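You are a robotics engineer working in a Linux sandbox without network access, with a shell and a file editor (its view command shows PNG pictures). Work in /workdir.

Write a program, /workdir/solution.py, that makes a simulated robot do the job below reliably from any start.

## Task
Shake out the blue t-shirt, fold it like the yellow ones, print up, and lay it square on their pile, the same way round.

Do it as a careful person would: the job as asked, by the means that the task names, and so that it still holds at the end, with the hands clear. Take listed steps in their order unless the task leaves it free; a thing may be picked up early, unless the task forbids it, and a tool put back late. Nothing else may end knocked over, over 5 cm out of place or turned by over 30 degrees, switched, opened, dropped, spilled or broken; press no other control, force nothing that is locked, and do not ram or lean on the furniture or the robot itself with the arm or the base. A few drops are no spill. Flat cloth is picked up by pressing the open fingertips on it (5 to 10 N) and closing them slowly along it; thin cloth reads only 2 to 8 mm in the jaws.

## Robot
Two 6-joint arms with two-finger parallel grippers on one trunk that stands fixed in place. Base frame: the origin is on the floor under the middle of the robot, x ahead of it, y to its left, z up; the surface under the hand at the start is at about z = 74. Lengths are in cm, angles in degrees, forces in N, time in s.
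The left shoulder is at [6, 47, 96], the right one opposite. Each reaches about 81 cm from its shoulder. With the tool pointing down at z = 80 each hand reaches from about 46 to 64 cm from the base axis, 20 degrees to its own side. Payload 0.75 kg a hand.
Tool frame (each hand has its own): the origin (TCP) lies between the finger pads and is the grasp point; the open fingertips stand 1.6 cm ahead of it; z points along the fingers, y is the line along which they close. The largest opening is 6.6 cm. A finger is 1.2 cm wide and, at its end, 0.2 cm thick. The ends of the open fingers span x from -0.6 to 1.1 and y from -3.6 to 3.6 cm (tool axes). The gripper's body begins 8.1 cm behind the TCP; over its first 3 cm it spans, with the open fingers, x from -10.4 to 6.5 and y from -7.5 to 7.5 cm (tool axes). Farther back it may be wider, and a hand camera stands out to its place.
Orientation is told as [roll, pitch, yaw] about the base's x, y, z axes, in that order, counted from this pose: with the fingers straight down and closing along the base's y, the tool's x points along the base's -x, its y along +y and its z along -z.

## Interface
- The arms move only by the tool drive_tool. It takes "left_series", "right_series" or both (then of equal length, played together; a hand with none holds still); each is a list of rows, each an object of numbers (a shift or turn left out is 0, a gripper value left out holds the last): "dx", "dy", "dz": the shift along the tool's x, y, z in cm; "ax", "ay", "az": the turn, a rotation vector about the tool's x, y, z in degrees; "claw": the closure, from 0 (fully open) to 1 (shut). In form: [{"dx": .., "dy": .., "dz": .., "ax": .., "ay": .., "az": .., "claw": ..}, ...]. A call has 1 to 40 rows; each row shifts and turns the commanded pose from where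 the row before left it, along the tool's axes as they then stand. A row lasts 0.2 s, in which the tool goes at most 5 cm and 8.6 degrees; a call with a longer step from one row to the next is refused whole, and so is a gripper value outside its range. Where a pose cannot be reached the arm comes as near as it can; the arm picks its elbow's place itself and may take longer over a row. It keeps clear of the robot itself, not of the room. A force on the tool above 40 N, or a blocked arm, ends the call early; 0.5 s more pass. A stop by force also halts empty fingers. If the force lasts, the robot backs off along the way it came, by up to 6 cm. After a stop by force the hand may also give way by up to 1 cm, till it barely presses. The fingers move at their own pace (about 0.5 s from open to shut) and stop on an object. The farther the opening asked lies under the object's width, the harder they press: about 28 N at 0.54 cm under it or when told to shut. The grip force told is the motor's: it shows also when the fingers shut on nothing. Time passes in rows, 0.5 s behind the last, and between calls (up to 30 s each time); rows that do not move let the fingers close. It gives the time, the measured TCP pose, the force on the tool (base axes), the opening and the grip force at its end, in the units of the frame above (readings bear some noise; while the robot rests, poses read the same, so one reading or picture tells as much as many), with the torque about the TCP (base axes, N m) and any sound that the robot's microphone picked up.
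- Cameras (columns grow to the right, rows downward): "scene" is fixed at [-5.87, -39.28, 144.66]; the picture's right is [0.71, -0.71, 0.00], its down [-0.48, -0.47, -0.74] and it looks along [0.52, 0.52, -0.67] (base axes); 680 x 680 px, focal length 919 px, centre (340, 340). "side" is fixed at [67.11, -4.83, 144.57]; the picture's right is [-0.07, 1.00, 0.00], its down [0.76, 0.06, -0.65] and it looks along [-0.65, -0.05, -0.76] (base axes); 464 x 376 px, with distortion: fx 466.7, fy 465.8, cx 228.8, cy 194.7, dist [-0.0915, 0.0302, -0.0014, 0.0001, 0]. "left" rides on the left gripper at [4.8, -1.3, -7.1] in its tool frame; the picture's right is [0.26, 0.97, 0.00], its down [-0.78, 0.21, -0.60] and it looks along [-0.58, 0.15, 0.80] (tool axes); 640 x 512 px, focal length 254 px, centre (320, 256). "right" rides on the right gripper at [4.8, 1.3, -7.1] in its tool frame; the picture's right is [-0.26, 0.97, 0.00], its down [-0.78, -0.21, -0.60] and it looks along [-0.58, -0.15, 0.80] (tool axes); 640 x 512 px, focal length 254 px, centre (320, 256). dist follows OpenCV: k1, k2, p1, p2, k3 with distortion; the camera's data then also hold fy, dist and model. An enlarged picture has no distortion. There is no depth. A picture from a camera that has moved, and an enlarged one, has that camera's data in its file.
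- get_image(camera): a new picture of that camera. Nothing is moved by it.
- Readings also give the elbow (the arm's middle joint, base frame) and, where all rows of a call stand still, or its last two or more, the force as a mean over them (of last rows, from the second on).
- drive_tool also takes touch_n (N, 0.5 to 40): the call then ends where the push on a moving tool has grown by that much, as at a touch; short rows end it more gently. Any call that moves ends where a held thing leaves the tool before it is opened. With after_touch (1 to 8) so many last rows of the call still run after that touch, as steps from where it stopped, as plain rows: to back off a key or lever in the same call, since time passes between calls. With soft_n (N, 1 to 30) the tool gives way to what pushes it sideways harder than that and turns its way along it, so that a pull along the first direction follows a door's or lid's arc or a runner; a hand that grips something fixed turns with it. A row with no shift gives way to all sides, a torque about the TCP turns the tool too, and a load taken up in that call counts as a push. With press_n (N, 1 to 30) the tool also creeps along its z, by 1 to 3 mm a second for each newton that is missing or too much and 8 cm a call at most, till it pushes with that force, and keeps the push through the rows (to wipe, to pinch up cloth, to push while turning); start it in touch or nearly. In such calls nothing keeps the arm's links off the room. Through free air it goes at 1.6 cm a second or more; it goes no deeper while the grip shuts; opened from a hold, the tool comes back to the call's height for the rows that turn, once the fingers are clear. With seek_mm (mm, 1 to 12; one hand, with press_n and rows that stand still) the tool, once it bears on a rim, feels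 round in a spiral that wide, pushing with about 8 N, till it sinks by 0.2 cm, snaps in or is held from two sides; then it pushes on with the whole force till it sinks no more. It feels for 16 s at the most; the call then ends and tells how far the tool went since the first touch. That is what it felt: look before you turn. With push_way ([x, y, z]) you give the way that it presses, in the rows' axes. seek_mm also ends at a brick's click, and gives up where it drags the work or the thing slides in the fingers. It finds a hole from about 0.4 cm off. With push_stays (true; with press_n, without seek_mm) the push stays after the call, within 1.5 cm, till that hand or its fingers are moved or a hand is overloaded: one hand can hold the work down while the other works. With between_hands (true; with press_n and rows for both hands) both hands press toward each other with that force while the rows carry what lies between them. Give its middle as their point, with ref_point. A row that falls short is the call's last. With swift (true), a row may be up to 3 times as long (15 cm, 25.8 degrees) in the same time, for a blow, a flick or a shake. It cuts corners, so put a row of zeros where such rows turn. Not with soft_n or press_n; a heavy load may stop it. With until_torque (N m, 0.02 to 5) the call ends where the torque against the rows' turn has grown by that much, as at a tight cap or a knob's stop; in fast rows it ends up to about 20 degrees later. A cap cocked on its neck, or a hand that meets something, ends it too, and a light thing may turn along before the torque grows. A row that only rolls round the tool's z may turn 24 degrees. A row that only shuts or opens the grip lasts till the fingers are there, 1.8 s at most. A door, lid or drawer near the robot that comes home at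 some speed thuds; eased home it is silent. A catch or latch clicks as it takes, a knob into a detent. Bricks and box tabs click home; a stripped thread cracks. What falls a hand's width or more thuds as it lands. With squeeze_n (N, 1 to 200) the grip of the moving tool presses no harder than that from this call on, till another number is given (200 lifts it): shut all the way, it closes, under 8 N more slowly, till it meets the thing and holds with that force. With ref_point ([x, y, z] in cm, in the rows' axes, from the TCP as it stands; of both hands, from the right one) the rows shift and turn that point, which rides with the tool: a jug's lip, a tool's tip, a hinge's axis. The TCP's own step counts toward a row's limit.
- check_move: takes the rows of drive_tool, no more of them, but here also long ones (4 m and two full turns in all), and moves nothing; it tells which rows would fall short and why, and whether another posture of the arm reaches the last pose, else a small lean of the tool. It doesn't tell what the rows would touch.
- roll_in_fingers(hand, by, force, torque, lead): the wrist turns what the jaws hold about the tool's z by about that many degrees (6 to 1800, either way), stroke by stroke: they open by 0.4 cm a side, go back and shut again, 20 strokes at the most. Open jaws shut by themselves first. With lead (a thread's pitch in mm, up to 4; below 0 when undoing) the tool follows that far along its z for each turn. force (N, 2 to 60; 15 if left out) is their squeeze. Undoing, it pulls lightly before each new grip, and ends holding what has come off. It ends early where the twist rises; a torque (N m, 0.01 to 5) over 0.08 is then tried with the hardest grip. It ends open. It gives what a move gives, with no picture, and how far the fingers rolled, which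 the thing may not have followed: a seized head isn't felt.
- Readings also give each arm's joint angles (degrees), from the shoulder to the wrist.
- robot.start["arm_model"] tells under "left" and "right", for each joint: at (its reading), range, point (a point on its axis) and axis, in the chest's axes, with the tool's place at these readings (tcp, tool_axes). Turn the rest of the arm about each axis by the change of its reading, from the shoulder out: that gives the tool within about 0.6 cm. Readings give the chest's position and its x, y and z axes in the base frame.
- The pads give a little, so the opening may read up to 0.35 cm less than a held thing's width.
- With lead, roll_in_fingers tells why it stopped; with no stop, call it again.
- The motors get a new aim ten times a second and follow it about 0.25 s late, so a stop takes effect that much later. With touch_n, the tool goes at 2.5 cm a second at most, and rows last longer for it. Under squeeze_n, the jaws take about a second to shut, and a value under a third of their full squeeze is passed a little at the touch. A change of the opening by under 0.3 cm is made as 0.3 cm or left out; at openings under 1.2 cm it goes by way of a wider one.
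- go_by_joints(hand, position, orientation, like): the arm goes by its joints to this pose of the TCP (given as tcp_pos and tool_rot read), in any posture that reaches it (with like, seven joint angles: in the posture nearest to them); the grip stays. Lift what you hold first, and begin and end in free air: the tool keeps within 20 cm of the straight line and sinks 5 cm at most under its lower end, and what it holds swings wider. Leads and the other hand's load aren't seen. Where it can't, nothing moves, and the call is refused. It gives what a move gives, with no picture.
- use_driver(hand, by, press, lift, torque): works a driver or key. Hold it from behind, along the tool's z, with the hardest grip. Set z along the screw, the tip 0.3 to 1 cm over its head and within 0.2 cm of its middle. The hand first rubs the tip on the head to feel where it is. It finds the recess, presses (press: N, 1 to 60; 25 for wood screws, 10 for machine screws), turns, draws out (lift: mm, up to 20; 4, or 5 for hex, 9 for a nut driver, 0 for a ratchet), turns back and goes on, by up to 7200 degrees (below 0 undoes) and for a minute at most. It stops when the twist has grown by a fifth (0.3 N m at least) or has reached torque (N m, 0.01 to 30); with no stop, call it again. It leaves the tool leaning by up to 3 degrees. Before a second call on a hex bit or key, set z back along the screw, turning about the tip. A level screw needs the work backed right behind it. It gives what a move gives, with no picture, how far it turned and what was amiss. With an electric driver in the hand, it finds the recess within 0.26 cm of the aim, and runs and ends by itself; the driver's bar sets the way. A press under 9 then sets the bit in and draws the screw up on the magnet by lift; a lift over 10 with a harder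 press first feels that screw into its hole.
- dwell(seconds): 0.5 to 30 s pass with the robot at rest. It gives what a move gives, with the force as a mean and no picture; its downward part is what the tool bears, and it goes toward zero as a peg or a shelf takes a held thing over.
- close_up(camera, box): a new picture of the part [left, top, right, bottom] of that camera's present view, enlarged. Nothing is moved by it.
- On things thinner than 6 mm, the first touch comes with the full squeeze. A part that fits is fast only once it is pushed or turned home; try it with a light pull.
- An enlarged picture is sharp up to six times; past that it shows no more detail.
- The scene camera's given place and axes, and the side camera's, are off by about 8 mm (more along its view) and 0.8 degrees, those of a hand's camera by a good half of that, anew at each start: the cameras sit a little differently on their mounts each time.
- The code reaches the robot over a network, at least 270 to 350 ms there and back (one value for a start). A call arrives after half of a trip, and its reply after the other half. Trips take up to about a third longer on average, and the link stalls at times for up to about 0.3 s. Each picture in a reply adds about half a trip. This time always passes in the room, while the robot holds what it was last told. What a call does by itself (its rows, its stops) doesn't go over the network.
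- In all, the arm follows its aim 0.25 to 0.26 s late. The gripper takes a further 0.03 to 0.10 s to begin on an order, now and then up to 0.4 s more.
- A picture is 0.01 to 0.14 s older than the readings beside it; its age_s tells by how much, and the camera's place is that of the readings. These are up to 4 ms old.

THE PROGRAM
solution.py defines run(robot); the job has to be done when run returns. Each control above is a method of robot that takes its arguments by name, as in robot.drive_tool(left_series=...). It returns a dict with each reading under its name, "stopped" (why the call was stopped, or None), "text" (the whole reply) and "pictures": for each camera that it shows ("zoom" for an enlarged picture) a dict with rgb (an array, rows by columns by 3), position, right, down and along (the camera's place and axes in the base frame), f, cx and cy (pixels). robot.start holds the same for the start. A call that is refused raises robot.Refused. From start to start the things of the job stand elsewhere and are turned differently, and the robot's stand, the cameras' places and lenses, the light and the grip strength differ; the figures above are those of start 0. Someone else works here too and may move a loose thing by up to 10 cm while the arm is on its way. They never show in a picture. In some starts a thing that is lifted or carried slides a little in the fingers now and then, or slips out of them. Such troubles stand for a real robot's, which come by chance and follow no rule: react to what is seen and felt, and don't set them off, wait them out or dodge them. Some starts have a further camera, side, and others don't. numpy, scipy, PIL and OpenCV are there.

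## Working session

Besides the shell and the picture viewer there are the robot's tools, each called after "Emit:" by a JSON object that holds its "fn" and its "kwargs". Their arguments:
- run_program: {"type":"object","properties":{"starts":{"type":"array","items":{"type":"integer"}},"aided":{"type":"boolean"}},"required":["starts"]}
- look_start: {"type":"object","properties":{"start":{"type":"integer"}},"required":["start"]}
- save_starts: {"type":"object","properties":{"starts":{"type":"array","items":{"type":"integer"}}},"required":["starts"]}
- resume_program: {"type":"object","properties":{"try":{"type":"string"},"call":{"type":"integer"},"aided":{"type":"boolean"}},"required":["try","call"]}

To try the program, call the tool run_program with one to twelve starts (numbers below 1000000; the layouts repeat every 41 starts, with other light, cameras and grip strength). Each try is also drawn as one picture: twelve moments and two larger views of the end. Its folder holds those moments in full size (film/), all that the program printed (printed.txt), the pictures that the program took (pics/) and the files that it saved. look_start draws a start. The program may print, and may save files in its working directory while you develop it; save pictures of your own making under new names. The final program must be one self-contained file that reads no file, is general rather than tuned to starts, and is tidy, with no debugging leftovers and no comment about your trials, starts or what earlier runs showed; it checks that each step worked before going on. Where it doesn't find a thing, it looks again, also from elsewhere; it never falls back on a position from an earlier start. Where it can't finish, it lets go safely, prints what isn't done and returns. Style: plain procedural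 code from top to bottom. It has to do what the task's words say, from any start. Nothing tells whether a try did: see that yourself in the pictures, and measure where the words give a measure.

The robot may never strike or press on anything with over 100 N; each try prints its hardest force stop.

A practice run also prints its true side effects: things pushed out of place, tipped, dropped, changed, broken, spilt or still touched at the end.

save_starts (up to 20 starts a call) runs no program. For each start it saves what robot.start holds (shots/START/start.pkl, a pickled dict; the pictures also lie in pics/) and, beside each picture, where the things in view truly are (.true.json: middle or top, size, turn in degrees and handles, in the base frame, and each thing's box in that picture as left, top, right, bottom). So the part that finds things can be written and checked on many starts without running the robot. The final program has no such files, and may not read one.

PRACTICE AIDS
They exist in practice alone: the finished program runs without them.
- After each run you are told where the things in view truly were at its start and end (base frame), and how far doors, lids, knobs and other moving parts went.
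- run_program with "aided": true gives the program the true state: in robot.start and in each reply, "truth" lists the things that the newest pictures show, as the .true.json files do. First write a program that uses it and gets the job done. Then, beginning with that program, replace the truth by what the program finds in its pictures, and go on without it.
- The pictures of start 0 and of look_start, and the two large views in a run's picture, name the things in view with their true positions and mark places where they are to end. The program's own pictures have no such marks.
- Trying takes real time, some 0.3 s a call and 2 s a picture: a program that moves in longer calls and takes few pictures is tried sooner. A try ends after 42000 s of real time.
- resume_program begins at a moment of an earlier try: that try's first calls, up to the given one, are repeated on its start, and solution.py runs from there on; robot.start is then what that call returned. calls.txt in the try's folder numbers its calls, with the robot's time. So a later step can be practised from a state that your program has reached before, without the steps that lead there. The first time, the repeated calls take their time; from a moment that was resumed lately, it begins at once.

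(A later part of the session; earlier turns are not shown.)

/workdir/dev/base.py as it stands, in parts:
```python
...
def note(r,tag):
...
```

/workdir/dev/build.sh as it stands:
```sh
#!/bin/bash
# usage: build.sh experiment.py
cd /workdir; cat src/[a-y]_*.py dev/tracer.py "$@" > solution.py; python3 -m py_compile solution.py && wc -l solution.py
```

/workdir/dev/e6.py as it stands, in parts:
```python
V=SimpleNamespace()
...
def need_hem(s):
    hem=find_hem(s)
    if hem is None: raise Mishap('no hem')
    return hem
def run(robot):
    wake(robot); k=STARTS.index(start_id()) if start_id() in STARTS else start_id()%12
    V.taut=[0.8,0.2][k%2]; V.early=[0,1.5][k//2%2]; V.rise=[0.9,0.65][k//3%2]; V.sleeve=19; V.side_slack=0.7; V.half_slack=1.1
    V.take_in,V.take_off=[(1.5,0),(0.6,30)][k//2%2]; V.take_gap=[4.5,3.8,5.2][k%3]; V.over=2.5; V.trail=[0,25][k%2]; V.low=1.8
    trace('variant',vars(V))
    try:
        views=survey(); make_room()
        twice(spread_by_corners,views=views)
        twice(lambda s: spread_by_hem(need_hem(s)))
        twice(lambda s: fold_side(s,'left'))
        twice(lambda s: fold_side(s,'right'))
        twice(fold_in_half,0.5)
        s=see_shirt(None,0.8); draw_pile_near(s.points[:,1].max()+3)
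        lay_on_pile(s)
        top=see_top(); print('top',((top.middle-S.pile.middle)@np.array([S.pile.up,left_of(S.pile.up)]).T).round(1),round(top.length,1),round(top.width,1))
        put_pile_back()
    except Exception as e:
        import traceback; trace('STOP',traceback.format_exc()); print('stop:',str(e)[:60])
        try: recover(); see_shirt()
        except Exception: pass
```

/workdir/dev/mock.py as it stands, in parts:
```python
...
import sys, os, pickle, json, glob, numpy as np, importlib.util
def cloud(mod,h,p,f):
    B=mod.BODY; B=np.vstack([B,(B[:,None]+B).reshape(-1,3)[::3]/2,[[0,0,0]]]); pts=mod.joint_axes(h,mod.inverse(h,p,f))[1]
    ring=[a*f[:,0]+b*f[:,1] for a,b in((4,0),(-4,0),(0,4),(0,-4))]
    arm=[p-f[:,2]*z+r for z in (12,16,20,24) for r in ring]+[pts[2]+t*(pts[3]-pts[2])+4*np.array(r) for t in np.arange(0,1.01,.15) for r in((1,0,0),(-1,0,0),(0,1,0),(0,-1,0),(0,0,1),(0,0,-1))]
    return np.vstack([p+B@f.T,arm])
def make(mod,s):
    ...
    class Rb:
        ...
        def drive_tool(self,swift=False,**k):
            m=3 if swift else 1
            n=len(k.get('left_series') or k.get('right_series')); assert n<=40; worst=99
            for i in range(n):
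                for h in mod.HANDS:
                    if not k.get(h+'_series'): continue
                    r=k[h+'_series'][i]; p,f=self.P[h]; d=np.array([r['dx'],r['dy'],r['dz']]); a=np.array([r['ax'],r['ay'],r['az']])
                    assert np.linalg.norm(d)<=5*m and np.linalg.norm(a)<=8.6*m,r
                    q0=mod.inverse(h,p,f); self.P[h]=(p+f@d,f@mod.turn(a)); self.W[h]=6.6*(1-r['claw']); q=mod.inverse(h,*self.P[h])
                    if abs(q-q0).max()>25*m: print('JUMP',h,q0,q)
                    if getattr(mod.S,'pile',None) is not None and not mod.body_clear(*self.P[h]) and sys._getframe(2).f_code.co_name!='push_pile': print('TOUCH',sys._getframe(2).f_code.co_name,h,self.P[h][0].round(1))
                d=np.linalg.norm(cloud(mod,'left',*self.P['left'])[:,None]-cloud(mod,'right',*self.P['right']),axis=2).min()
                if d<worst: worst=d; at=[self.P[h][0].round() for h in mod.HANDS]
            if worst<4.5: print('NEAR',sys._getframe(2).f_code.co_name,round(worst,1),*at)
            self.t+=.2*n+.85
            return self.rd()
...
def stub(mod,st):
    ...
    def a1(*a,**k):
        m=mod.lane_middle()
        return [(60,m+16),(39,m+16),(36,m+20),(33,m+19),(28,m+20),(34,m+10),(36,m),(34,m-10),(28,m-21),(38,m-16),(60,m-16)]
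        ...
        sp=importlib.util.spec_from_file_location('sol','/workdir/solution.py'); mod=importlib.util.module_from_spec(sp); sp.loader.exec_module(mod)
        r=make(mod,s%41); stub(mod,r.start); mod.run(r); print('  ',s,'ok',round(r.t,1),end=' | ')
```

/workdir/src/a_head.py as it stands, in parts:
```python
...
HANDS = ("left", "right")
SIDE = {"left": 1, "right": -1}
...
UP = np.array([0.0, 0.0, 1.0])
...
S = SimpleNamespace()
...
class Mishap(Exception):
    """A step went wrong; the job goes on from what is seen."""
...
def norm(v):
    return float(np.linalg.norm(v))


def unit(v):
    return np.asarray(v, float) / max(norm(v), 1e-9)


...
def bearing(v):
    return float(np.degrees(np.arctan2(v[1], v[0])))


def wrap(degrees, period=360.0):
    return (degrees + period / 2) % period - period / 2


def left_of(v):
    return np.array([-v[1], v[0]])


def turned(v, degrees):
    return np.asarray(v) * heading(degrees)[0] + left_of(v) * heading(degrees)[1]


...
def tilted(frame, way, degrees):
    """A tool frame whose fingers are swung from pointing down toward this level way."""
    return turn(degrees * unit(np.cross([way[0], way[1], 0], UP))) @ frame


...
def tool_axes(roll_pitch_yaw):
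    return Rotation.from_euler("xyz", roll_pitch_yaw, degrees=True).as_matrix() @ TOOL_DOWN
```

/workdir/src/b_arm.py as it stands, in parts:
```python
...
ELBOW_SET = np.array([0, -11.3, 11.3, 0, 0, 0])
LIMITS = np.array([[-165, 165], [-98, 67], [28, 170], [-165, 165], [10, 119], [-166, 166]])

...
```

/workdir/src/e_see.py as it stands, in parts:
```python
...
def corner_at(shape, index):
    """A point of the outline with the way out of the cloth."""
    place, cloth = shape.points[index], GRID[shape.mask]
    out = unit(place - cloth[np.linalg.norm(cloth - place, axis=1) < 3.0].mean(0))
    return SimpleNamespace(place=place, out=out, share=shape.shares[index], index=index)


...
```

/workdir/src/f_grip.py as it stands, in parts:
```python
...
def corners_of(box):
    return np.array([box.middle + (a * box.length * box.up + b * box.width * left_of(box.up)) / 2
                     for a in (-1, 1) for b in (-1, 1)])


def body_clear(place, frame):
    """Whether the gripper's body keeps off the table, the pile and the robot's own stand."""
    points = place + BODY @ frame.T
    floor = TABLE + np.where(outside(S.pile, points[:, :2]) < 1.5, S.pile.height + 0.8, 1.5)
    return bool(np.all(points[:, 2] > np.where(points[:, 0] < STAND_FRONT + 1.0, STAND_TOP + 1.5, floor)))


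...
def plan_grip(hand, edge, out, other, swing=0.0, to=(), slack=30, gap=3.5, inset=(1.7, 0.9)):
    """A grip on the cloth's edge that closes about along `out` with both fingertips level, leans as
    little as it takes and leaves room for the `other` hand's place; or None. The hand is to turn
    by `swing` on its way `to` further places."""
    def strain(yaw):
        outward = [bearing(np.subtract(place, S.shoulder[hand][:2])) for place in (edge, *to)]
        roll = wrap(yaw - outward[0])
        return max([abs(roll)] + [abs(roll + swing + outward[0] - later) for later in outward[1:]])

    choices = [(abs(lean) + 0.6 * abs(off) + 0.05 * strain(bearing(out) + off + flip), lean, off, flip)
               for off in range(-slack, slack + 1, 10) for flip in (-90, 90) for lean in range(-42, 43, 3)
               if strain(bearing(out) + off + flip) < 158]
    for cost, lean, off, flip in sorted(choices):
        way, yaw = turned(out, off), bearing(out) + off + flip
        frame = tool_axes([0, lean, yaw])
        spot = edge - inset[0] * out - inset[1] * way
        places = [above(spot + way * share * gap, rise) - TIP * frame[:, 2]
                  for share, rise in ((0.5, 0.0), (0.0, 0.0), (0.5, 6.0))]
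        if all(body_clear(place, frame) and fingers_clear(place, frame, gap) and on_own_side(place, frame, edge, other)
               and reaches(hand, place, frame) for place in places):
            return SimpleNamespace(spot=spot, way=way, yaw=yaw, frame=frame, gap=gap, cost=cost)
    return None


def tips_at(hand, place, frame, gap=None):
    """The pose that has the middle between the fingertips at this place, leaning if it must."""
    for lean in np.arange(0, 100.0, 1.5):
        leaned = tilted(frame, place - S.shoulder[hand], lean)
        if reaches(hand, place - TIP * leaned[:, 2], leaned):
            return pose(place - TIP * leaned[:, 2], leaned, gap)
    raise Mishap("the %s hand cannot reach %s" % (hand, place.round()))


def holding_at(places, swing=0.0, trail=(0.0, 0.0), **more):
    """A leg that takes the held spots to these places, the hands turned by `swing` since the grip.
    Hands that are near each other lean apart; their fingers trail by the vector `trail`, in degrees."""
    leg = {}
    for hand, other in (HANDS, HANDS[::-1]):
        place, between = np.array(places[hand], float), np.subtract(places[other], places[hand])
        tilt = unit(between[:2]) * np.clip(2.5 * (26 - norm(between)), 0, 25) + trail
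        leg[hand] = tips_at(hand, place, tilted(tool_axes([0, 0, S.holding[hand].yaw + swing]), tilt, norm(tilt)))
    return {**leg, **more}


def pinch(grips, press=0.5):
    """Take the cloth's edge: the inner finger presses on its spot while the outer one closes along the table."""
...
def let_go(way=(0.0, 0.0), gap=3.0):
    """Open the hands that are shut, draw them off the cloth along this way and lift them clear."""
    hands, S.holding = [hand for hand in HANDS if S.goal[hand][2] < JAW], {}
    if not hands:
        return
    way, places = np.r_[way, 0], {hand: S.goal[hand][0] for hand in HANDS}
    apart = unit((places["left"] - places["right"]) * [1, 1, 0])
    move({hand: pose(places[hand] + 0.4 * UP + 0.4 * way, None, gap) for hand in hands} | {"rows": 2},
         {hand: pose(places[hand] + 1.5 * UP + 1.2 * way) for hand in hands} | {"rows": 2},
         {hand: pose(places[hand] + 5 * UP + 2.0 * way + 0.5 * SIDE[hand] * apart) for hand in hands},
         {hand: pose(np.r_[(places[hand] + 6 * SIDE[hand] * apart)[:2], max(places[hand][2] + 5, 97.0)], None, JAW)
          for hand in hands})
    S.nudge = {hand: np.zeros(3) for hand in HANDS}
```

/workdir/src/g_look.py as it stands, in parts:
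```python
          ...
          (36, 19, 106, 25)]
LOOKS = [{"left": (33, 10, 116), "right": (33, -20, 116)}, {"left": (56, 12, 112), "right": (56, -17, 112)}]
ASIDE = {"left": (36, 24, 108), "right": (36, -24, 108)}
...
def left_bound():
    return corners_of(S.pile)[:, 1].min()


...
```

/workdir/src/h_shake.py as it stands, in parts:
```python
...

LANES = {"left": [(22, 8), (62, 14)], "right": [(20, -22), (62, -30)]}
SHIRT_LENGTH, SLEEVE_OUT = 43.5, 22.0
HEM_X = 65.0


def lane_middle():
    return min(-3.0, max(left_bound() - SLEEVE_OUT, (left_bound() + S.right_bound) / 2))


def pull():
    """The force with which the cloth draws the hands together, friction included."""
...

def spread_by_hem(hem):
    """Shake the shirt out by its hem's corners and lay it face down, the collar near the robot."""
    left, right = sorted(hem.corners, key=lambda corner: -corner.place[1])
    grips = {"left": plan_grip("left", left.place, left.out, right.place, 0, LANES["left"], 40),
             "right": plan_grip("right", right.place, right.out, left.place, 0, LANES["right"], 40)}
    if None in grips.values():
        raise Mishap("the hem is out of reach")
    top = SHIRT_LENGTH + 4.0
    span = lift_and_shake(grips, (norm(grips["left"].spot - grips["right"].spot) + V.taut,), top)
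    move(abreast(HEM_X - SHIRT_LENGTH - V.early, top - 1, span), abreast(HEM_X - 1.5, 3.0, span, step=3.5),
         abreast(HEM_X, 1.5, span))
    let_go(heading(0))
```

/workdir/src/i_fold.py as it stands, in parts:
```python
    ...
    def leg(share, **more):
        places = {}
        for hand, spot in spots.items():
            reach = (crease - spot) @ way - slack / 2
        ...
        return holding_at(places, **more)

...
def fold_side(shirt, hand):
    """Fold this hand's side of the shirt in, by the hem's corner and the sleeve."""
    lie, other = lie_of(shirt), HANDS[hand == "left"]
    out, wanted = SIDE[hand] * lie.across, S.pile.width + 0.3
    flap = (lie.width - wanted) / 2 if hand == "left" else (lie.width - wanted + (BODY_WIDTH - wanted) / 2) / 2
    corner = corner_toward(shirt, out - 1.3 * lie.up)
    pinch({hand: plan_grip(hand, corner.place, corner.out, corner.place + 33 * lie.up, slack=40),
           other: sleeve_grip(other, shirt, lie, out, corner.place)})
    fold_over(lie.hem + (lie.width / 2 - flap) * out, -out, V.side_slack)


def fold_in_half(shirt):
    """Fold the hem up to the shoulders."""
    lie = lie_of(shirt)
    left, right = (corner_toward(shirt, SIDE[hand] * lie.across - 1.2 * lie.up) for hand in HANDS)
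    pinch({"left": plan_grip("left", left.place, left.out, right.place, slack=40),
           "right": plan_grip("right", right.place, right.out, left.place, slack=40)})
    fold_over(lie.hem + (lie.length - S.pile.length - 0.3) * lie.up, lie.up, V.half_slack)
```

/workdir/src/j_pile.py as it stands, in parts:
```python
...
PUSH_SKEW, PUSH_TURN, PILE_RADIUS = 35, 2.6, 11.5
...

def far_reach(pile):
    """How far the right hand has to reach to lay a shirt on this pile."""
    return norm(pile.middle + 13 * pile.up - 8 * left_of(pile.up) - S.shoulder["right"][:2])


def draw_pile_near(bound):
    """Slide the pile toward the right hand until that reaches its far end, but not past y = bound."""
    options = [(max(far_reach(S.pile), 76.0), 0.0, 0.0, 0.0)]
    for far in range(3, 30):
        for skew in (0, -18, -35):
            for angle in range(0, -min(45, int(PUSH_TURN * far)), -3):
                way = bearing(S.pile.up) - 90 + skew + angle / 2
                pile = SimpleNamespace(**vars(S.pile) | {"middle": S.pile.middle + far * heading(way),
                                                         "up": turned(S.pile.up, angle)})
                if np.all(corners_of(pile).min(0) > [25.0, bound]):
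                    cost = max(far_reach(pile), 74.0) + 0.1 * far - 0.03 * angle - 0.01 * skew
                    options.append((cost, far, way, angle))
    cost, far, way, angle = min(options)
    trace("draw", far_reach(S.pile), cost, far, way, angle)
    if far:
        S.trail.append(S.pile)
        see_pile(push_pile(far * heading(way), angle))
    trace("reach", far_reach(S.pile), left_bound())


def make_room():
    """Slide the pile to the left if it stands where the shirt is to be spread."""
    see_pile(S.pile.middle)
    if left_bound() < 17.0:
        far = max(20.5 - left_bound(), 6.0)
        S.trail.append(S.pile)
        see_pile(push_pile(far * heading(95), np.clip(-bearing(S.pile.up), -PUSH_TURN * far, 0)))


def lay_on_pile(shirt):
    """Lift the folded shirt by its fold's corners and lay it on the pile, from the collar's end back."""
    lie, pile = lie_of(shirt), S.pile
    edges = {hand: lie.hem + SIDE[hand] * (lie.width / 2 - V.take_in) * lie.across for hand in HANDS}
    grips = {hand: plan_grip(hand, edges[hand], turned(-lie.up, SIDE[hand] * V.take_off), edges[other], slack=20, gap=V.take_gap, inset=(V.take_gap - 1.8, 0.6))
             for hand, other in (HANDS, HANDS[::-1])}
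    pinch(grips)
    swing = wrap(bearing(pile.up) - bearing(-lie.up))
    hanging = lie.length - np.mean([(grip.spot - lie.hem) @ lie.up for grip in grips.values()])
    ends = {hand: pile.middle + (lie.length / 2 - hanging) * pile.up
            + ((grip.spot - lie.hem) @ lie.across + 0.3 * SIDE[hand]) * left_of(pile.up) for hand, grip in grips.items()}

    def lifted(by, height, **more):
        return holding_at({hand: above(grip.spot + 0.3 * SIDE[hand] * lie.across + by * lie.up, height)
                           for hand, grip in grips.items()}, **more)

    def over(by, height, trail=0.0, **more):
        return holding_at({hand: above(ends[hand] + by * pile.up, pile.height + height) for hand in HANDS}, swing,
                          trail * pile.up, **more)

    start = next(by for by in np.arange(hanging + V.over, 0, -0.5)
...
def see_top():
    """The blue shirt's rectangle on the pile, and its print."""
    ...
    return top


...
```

```bash
cd /workdir; python3 - <<'E'
def sub(f,a,b):
    s=open(f).read(); assert a in s,(f,a); open(f,'w').write(s.replace(a,b))
sub('src/b_arm.py','[-98, 67]','[-98, 68.3]')
f='src/f_grip.py'
sub(f,'''        leg[hand] = tips_at(hand, place, tilted(tool_axes([0, 0, S.holding[hand].yaw + swing]), tilt, norm(tilt)))
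''','''        frame = tilted(tool_axes([0, 0, S.holding[hand].yaw + swing]), tilt, norm(tilt))
        for rise in np.arange(0, 4.1, 0.5):
            leg[hand] = tips_at(hand, place + rise * UP, frame, strict=rise == 4)
            if leg[hand] and body_clear(*leg[hand][:2]):
                break
''')
sub(f,'''def tips_at(hand, place, frame, gap=None):''','''def tips_at(hand, place, frame, gap=None, strict=True):''')
sub(f,'''    raise Mishap("the %s hand cannot reach %s" % (hand, place.round()))
''','''    if strict:
        raise Mishap("the %s hand cannot reach %s" % (hand, place.round()))
    return None
''')
sub(f,'''    apart = unit((places["left"] - places["right"]) * [1, 1, 0])
''','''    between = (places["left"] - places["right"]) * [1, 1, 0]
    apart = unit(between) * (norm(between) < 25)
''')
sub(f,'''def tips_at(''','''def grip_near(hand, shirt, corner, other, **more):
    """A grip on a corner of the shirt or, if that is out of reach, a little way along its edges."""
    for step in (0, -5, 5, -10, 10, -16, 16):
        near = corner_at(shirt, (corner.index + step) % len(shirt.points))
        grip = plan_grip(hand, near.place, near.out, other, slack=40, **more)
        if grip:
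            return grip
    raise Mishap("a corner is out of the %s hand's reach" % hand)


def tips_at(''')
f='src/h_shake.py'
sub(f,'SHIRT_LENGTH, SLEEVE_OUT = 43.5, 22.0\nHEM_X = 65.0','SHIRT_LENGTH = 43.5\nHEM_X, LANE_Y = 64.2, -1.5')
sub(f,'''def lane_middle():
    return min(-3.0, max(left_bound() - SLEEVE_OUT, (left_bound() + S.right_bound) / 2))


''','')
sub(f,'lane_middle()','LANE_Y')
sub(f,'def spread_by_hem(hem):','def spread_by_hem(shirt, hem):')
sub(f,'''    grips = {"left": plan_grip("left", left.place, left.out, right.place, 0, LANES["left"], 40),
             "right": plan_grip("right", right.place, right.out, left.place, 0, LANES["right"], 40)}
    if None in grips.values():
        raise Mishap("the hem is out of reach")
''','''    grips = {"left": grip_near("left", shirt, left, right.place, to=LANES["left"]),
             "right": grip_near("right", shirt, right, left.place, to=LANES["right"])}
''')
sub(f,'"right": [(20, -22), (62, -30)]','"right": [(20, -16), (62, -24)]')
f='src/i_fold.py'
sub(f,'plan_grip(hand, corner.place, corner.out, corner.place + 33 * lie.up, slack=40)','grip_near(hand, shirt, corner, corner.place + 33 * lie.up)')
sub(f,'''    pinch({"left": plan_grip("left", left.place, left.out, right.place, slack=40),
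           "right": plan_grip("right", right.place, right.out, left.place, slack=40)})''','''    pinch({"left": grip_near("left", shirt, left, right.place), "right": grip_near("right", shirt, right, left.place)})''')
f='src/j_pile.py'
sub(f,'''left_bound() < 17.0:
        far = max(20.5 - left_bound(), 6.0)''','''left_bound() < 19.3:
        far = max(23.0 - left_bound(), 5.0)''')
sub('dev/e6.py','spread_by_hem(need_hem(s))','spread_by_hem(s,need_hem(s))')
sub('dev/mock.py','mod.lane_middle()','mod.LANE_Y'); sub('dev/mock.py','(66-u,','(65.3-u,')
sub('src/g_look.py','"right": (33, -20, 116)}, {"left": (56, 12, 112), "right": (56, -17, 112)}','"right": (33, -18, 116)}, {"left": (56, 13, 112), "right": (56, -16, 112)}')
sub('src/g_look.py','{"left": (33, 10, 116)','{"left": (33, 12, 116)')
E
bash dev/build.sh dev/e6.py; cd dev; time python3 mock.py 0 13 18 22 2 4 36 10 11 17 25 27 | uniq | cut -c1-150; grep -h 'pinch\|sleeve\|^lay\|^draw\|^reach\|Error\|Mishap\|^push' /tmp/mock_start{0,36}/trace.txt
```

```text
1171 solution.py
TOUCH pinch left [ 32.7 -18.2  74.7]
TOUCH pinch left [ 33.1 -18.   74.7]
TOUCH pinch left [ 33.5 -17.8  74.7]
TOUCH pinch left [ 33.9 -17.6  74.7]
TOUCH pinch left [ 34.3 -17.4  74.7]
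TOUCH pinch left [63.8  8.  74.7]
TOUCH pinch left [63.5  7.7 74.7]
TOUCH pinch left [63.2  7.4 74.7]
TOUCH pinch left [62.9  7.1 74.7]
TOUCH pinch left [62.6  6.8 74.7]
top [0. 0.] 22.9 18.9
   0 ok 220.0 | TOUCH pinch left [ 32.7 -18.2  74.7]
TOUCH pinch left [ 32.7 -18.2  74.7]
TOUCH pinch left [ 33.1 -18.   74.7]
TOUCH pinch left [ 33.5 -17.8  74.7]
TOUCH pinch left [ 33.9 -17.6  74.7]
TOUCH pinch left [ 34.3 -17.4  74.7]
TOUCH pinch left [63.8  8.  74.7]
TOUCH pinch left [63.5  7.7 74.7]
TOUCH pinch left [63.2  7.4 74.7]
TOUCH pinch left [62.9  7.1 74.7]
TOUCH pinch left [62.6  6.8 74.7]
TOUCH lay_on_pile right [32.1 12.9 84.8]
TOUCH lay_on_pile right [28.9 13.2 83.9]
JUMP left [ 26.24  -3.73 159.1  121.59  14.86  -7.53] [ 25.6  -15.94 158.87  70.6   13.76  44.31]
JUMP left [ 25.6  -15.94 158.87  70.6   13.76  44.31] [ 18.46 -24.54 155.32  43.55  24.66  67.27]
top [ 0. -0.] 23.0 18.9
   13 ok 242.3 | TOUCH pinch left [ 32.7 -18.2  74.7]
TOUCH pinch left [ 32.7 -18.2  74.7]
TOUCH pinch left [ 33.1 -18.   74.7]
TOUCH pinch left [ 33.5 -17.8  74.7]
TOUCH pinch left [ 33.9 -17.6  74.7]
TOUCH pinch left [ 34.3 -17.4  74.7]
TOUCH pinch left [63.8  8.  74.7]
TOUCH pinch left [63.5  7.7 74.7]
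TOUCH pinch left [63.2  7.4 74.7]
TOUCH pinch left [62.9  7.1 74.7]
TOUCH pinch left [62.6  6.8 74.7]
TOUCH lay_on_pile right [28.9 22.5 85. ]
TOUCH let_go right [28.7 22.6 85.2]
top [-0.  0.] 23.0 19.0
   18 ok 250.4 | TOUCH pinch left [ 32.7 -18.2  74.7]
TOUCH pinch left [ 32.7 -18.2  74.7]
TOUCH pinch left [ 33.1 -18.   74.7]
TOUCH pinch left [ 33.5 -17.8  74.7]
TOUCH pinch left [ 33.9 -17.6  74.7]
TOUCH pinch left [ 34.3 -17.4  74.7]
TOUCH pinch left [63.8  8.  74.7]
TOUCH pinch left [63.5  7.7 74.7]
TOUCH pinch left [63.2  7.4 74.7]
TOUCH pinch left [62.9  7.1 74.7]
TOUCH pinch left [62.6  6.8 74.7]
TOUCH lay_on_pile right [30.1 20.4 84.4]
TOUCH lay_on_pile right [29.2 20.8 84.8]
TOUCH let_go right [29.  20.8 85. ]
TOUCH let_go right [28.8 20.9 85.2]
TOUCH let_go right [28.4 21.1 85.8]
TOUCH let_go right [28.1 21.2 86.3]
top [-0. -0.] 23.0 18.9
   22 ok 244.9 | TOUCH pinch left [ 32.7 -18.2  74.7]
TOUCH pinch left [ 32.7 -18.2  74.7]
TOUCH pinch left [ 33.1 -18.   74.7]
TOUCH pinch left [ 33.5 -17.8  74.7]
TOUCH pinch left [ 33.9 -17.6  74.7]
TOUCH pinch left [ 34.3 -17.4  74.7]
TOUCH pinch left [63.8  8.  74.7]
TOUCH pinch left [63.5  7.7 74.7]
TOUCH pinch left [63.2  7.4 74.7]
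TOUCH pinch left [62.9  7.1 74.7]
TOUCH pinch left [62.6  6.8 74.7]
stop: the right hand cannot reach [27. 17. 85.]
   2 ok 210.0 | TOUCH pinch left [ 32.7 -18.2  74.7]
TOUCH pinch left [ 32.7 -18.2  74.7]
TOUCH pinch left [ 33.1 -18.   74.7]
TOUCH pinch left [ 33.5 -17.8  74.7]
TOUCH pinch left [ 33.9 -17.6  74.7]
TOUCH pinch left [ 34.3 -17.4  74.7]
TOUCH pinch left [63.8  8.  74.7]
TOUCH pinch left [63.5  7.7 74.7]
TOUCH pinch left [63.2  7.4 74.7]
TOUCH pinch left [62.9  7.1 74.7]
TOUCH pinch left [62.6  6.8 74.7]
stop: the right hand cannot reach [ 44.  21. 104.]
   4 ok 212.5 | TOUCH pinch left [ 32.7 -18.2  74.7]
TOUCH pinch left [ 32.7 -18.2  74.7]
TOUCH pinch left [ 33.1 -18.   74.7]
TOUCH pinch left [ 33.5 -17.8  74.7]
TOUCH pinch left [ 33.9 -17.6  74.7]
TOUCH pinch left [ 34.3 -17.4  74.7]
TOUCH pinch left [63.8  8.  74.7]
TOUCH pinch left [63.5  7.7 74.7]
TOUCH pinch left [63.2  7.4 74.7]
TOUCH pinch left [62.9  7.1 74.7]
TOUCH pinch left [62.6  6.8 74.7]
TOUCH let_go right [29.7 22.  82.5]
top [-0. -0.] 22.9 19.0
   36 ok 291.8 | TOUCH pinch left [ 32.7 -18.2  74.7]
TOUCH pinch left [ 32.7 -18.2  74.7]
TOUCH pinch left [ 33.1 -18.   74.7]
TOUCH pinch left [ 33.5 -17.8  74.7]
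TOUCH pinch left [ 33.9 -17.6  74.7]
TOUCH pinch left [ 34.3 -17.4  74.7]
TOUCH pinch left [63.8  8.  74.7]
TOUCH pinch left [63.5  7.7 74.7]
TOUCH pinch left [63.2  7.4 74.7]
TOUCH pinch left [62.9  7.1 74.7]
TOUCH pinch left [62.6  6.8 74.7]
TOUCH lay_on_pile right [28.9 15.2 84.2]
TOUCH lay_on_pile right [27.9 15.4 84.7]
JUMP left [ 17.05  -2.82 158.53 102.72  21.4   18.91] [ 15.62 -14.74 158.26  71.17  22.82  51.51]
top [-0. -0.] 22.9 19.0
   10 ok 277.5 | TOUCH pinch left [ 32.7 -18.2  74.7]
TOUCH pinch left [ 32.7 -18.2  74.7]
TOUCH pinch left [ 33.1 -18.   74.7]
TOUCH pinch left [ 33.5 -17.8  74.7]
TOUCH pinch left [ 33.9 -17.6  74.7]
TOUCH pinch left [ 34.3 -17.4  74.7]
TOUCH pinch left [63.8  8.  74.7]
TOUCH pinch left [63.5  7.7 74.7]
TOUCH pinch left [63.2  7.4 74.7]
TOUCH pinch left [62.9  7.1 74.7]
TOUCH pinch left [62.6  6.8 74.7]
stop: the right hand cannot reach [28. 16. 86.]
   11 ok 205.4 | TOUCH pinch left [ 32.7 -18.2  74.7]
TOUCH pinch left [ 32.7 -18.2  74.7]
TOUCH pinch left [ 33.1 -18.   74.7]
TOUCH pinch left [ 33.5 -17.8  74.7]
TOUCH pinch left [ 33.9 -17.6  74.7]
TOUCH pinch left [ 34.3 -17.4  74.7]
TOUCH pinch left [63.8  8.  74.7]
TOUCH pinch left [63.5  7.7 74.7]
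TOUCH pinch left [63.2  7.4 74.7]
TOUCH pinch left [62.9  7.1 74.7]
TOUCH pinch left [62.6  6.8 74.7]
TOUCH lay_on_pile right [30.3 19.3 84. ]
TOUCH lay_on_pile right [29.4 19.7 84.5]
TOUCH let_go right [28.3 20.1 85.1]
TOUCH let_go right [28.1 20.2 85.3]
TOUCH let_go right [27.8 20.4 85.8]
TOUCH let_go right [27.4 20.5 86.4]
top [0. 0.] 22.9 18.9
   17 ok 280.9 | TOUCH pinch left [ 32.7 -18.2  74.7]
TOUCH pinch left [ 32.7 -18.2  74.7]
TOUCH pinch left [ 33.1 -18.   74.7]
TOUCH pinch left [ 33.5 -17.8  74.7]
TOUCH pinch left [ 33.9 -17.6  74.7]
TOUCH pinch left [ 34.3 -17.4  74.7]
TOUCH pinch left [63.8  8.  74.7]
TOUCH pinch left [63.5  7.7 74.7]
TOUCH pinch left [63.2  7.4 74.7]
TOUCH pinch left [62.9  7.1 74.7]
TOUCH pinch left [62.6  6.8 74.7]
JUMP right [  69.56   28.64   83.24    8.69   16.69 -173.12] [ 69.33  26.63  90.59  44.5    3.89 150.72]
JUMP right [ 69.33  26.63  90.59  44.5    3.89 150.72] [ 69.09  25.92  96.39 164.28  11.12  30.6 ]
JUMP right [ 69.09  25.92  96.39 164.28  11.12  30.6 ] [ 65.38  20.93 100.09 120.41  10.65  67.62]
JUMP right [ 65.38  20.93 100.09 120.41  10.65  67.62] [ 63.52  18.61 100.49  88.98  11.95  95.75]
top [-0.   0.1] 23.0 19.0
   25 ok 268.8 | TOUCH pinch left [ 32.7 -18.2  74.7]
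TOUCH pinch left [ 32.7 -18.2  74.7]
TOUCH pinch left [ 33.1 -18.   74.7]
TOUCH pinch left [ 33.5 -17.8  74.7]
TOUCH pinch left [ 33.9 -17.6  74.7]
TOUCH pinch left [ 34.3 -17.4  74.7]
TOUCH pinch left [63.8  8.  74.7]
TOUCH pinch left [63.5  7.7 74.7]
TOUCH pinch left [63.2  7.4 74.7]
TOUCH pinch left [62.9  7.1 74.7]
TOUCH pinch left [62.6  6.8 74.7]
TOUCH pinch left [42.5  6.7 75. ]
TOUCH lay_on_pile right [29.4 18.1 84.6]
TOUCH lay_on_pile right [28.4 18.4 85. ]
TOUCH let_go right [28.2 18.4 85.2]
TOUCH let_go right [28.  18.5 85.4]
top [0. 0.] 22.9 19.0
   27 ok 272.7 | 
variant {'taut': 0.8, 'early': 0, 'rise': 0.9, 'sleeve': 19, 'side_slack': 0.7, 'half_slack': 1.1, 'take_in': 1.5, 'take_off': 0, 'take_gap': 4.5, 'over': 2.5, 'trail': 0, 'low': 1.8}
pinch [(array([33.2, -0.8]), 0, 18), (array([ 39.3, -20.4]), -18, 11)]
pinch [(array([58.1, 12.5]), -46, 13), (array([ 58. , -15.7]), 48, 7)]
sleeve 31.97 18.68
pinch [(array([63.3, 12.7]), -44, 25), (array([34.9, 15.3]), 47, 40)]
sleeve 32.46 18.34
pinch [(array([ 63.2, -15.7]), 48, 22), (array([ 34.7, -18.3]), -63, 51)]
pinch [(array([63.3,  6.1]), -47, 40), (array([63.3, -8.9]), 48, 34)]
draw 95.26 76.96 17 -118.50 -15
push [ -8.11 -14.94] -15 -35.00 8.55 -76.00 12
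reach 74.46 11.76
pinch [(array([41.1,  6.5]), 90, 16), (array([41.1, -9.3]), -90, 16)]
lay 19.30 21.80 -1.00
push [ 8.11 14.94] 15.00 -35.00 4.48 89.00 4
variant {'taut': 0.8, 'early': 1.5, 'rise': 0.9, 'sleeve': 19, 'side_slack': 0.7, 'half_slack': 1.1, 'take_in': 0.6, 'take_off': 30, 'take_gap': 4.5, 'over': 2.5, 'trail': 0, 'low': 1.8}
push [-1.08 12.35] -32.24 -13.88 8.30 125.00 6
pinch [(array([34.1,  0.6]), 1, 21), (array([ 39.5, -19. ]), -20, 11)]
pinch [(array([58.1, 12.5]), -46, 13), (array([ 58. , -15.7]), 48, 7)]
sleeve 31.97 18.68
pinch [(array([63.3, 12.7]), -44, 25), (array([34.9, 15.3]), 47, 40)]
sleeve 32.46 18.34
pinch [(array([ 63.2, -15.7]), 48, 22), (array([ 34.7, -18.3]), -63, 51)]
pinch [(array([63.3,  6.1]), -47, 40), (array([63.3, -8.9]), 48, 34)]
draw 92.71 76.10 12 -102.24 -30
push [ -2.54 -11.73] -30 0.00 5.77 -87.24 12
reach 73.85 11.88
pinch [(array([41.5,  5.8]), 110, 32), (array([41.5, -8.6]), -110, 32)]
lay 19.70 22.20 -27.24
push [ 2.54 11.73] 30.00 0.00 -5.77 62.76 4
push [  1.1  -12.38] 34.74 -12.55 -4.38 -89.74 4
real	0m49.499s
user	0m49.080s
sys	0m0.448s
```

```bash
cd /workdir; python3 - <<'E'
def sub(f,a,b):
    s=open(f).read(); assert a in s,(f,a); open(f,'w').write(s.replace(a,b))
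f='src/j_pile.py'
a=open(f).read(); i=a.index('def far_reach'); j=a.index('def draw_pile_near')
a=a[:i]+'''def overreach(pile):
    """By how much the right hand is short of ease in laying a shirt on this pile."""
    far, near = (pile.middle + along * pile.up - 8 * left_of(pile.up) for along in (13.0, -9.5))
    shoulder = S.shoulder["right"][:2]
    return max(norm(far - shoulder) - 75, 0) + max(norm(near - shoulder) - 69, 0) + max(30.5 - near[0], 0)


'''+a[j:]
open(f,'w').write(a)
sub(f,'(max(far_reach(S.pile), 76.0), 0.0, 0.0, 0.0)','(overreach(S.pile) - 0.5, 0.0, 0.0, 0.0)')
sub(f,'max(far_reach(pile), 74.0) + 0.1 * far','overreach(pile) + 0.1 * far')
sub(f,'far_reach(','overreach(')
sub(f,'if np.all(corners_of(pile).min(0) > [25.0, bound]):','if corners_of(pile)[:, 1].min() > bound:')
sub(f,'for skew in (0, -18, -35):','for skew in (15, 0, -15, -30):'); sub(f,'- 0.01 * skew','+ 0.01 * abs(skew)')
sub(f,'''    grips = {hand: plan_grip(hand, edges[hand], turned(-lie.up, SIDE[hand] * V.take_off), edges[other], slack=20, gap=V.take_gap, inset=(V.take_gap - 1.8, 0.6))
             for hand, other in (HANDS, HANDS[::-1])}
    pinch(grips)
    swing = wrap(bearing(pile.up) - bearing(-lie.up))
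''','''    swing = wrap(bearing(pile.up) - bearing(-lie.up))
    grips = {hand: plan_grip(hand, edges[hand], turned(-lie.up, SIDE[hand] * V.take_off), edges[other], swing,
                             corners_of(pile)[(hand == "left")::2], 20, V.take_gap, (V.take_gap - 1.8, 0.6))
             for hand, other in (HANDS, HANDS[::-1])}
    pinch(grips)
''')
sub('src/f_grip.py','0.05 * strain','0.1 * strain'); sub('src/f_grip.py','flip) < 158]','flip) < 152]')
sub('dev/e6.py','V.trail=[0,25]','V.trail=[0,12]')
f='dev/mock.py'
sub(f,"print('JUMP',h,q0,q)","note('JUMP',sys._getframe(2).f_code.co_name,h)")
sub(f,"not mod.body_clear(*self.P[h])","not mod.body_clear(self.P[h][0]+[0,0,.6],self.P[h][1])")
sub(f,"print('TOUCH',sys._getframe(2).f_code.co_name,h,self.P[h][0].round(1))","note('TOUCH',sys._getframe(2).f_code.co_name,h)")
sub(f,"print('NEAR',sys._getframe(2).f_code.co_name,round(worst,1),*at)","note('NEAR',sys._getframe(2).f_code.co_name,round(worst))")
sub(f,"def cloud(","N=[]\ndef note(*a):\n    if a not in N: N.append(a)\ndef cloud(")
sub(f,"print('  ',s,'ok',round(r.t,1),end=' | ')","print('  ',s,round(r.t),*N); N.clear()")
sub('dev/e6.py',"top=see_top(); print(","top=see_top(); 'mock' in os.getcwd() or print(")
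E
bash dev/build.sh dev/e6.py; cd dev; (python3 mock.py 0 13 18 22 2 4 > /tmp/m1 &  python3 mock.py 36 10 11 17 25 27 > /tmp/m2; wait; cat /tmp/m1 /tmp/m2) | cut -c1-200; for s in 0 13 22 2 4 36 10 25; do grep -h '^reach\|^lay ' /tmp/mock_start$s/trace.txt | tr '\n' ' '; grep pinch /tmp/mock_start$s/trace.txt | tail -1; done
```

```text
1174 solution.py
   0 230
   13 228
   18 224 ('JUMP', 'pinch', 'right') ('JUMP', 'lay_on_pile', 'right')
   22 227 ('JUMP', 'pinch', 'right') ('JUMP', 'lay_on_pile', 'right')
   2 257
   4 261
   36 265 ('JUMP', 'pinch', 'right') ('JUMP', 'lay_on_pile', 'right')
   10 263
   11 223
   17 263
   25 261
   27 254 ('JUMP', 'pinch', 'right') ('JUMP', 'lay_on_pile', 'right')
reach 0.16 11.04 lay 19.30 21.80 -13.00 pinch [(array([41.1,  6.5]), 90, 23), (array([41.1, -9.3]), 90, 32)]
reach 1.00 11.23 lay 20.00 22.50 -11.00 pinch [(array([41.8,  6.5]), 90, 23), (array([41.8, -9.3]), 90, 32)]
reach 0.43 11.38 lay 19.71 22.21 -11.00 pinch [(array([41.5,  5.9]), 100, 42), (array([41.5, -8.6]), 60, 35)]
reach 0.72 11.76 lay 20.00 22.50 -12.00 pinch [(array([41.8,  6.5]), 90, 23), (array([41.8, -9.3]), 90, 32)]
reach 5.89 11.16 lay 18.60 21.10 -25.00 pinch [(array([40.4,  6.5]), 90, 23), (array([40.4, -9.3]), 90, 32)]
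reach 0.90 11.26 lay 19.71 22.21 -6.24 pinch [(array([41.5,  5.9]), 100, 42), (array([41.5, -8.6]), 60, 35)]
reach 0.29 11.02 lay 20.31 22.81 -10.00 pinch [(array([42.1,  6.3]), 100, 42), (array([42.1, -8.9]), 60, 35)]
reach 0.62 11.11 lay 20.31 22.81 -9.00 pinch [(array([42.1,  6.3]), 100, 42), (array([42.1, -8.9]), 60, 35)]
```

```bash
cd /workdir; python3 - <<'E'
def sub(f,a,b):
    s=open(f).read(); assert a in s,(f,a); open(f,'w').write(s.replace(a,b))
f='src/j_pile.py'
sub(f,'for angle in range(0, -min(45, int(PUSH_TURN * far)), -3):','for angle in np.linspace(-1, 1, 15) * min(42, PUSH_TURN * far):')
sub(f,'- 0.03 * angle','+ 0.03 * abs(angle)')
sub('dev/e6.py','(0.6,30)','(0.8,20)')
E
bash dev/build.sh dev/e6.py; cd dev; (python3 mock.py 18 4 > /tmp/m1 &  python3 mock.py 36 27 > /tmp/m2; wait; cat /tmp/m1 /tmp/m2) | cut -c1-200; grep -h '^reach' /tmp/mock_start4/trace.txt
```

```text
1174 solution.py
   18 224
   4 263
   36 267
   27 254
reach 0.80 11.17
```

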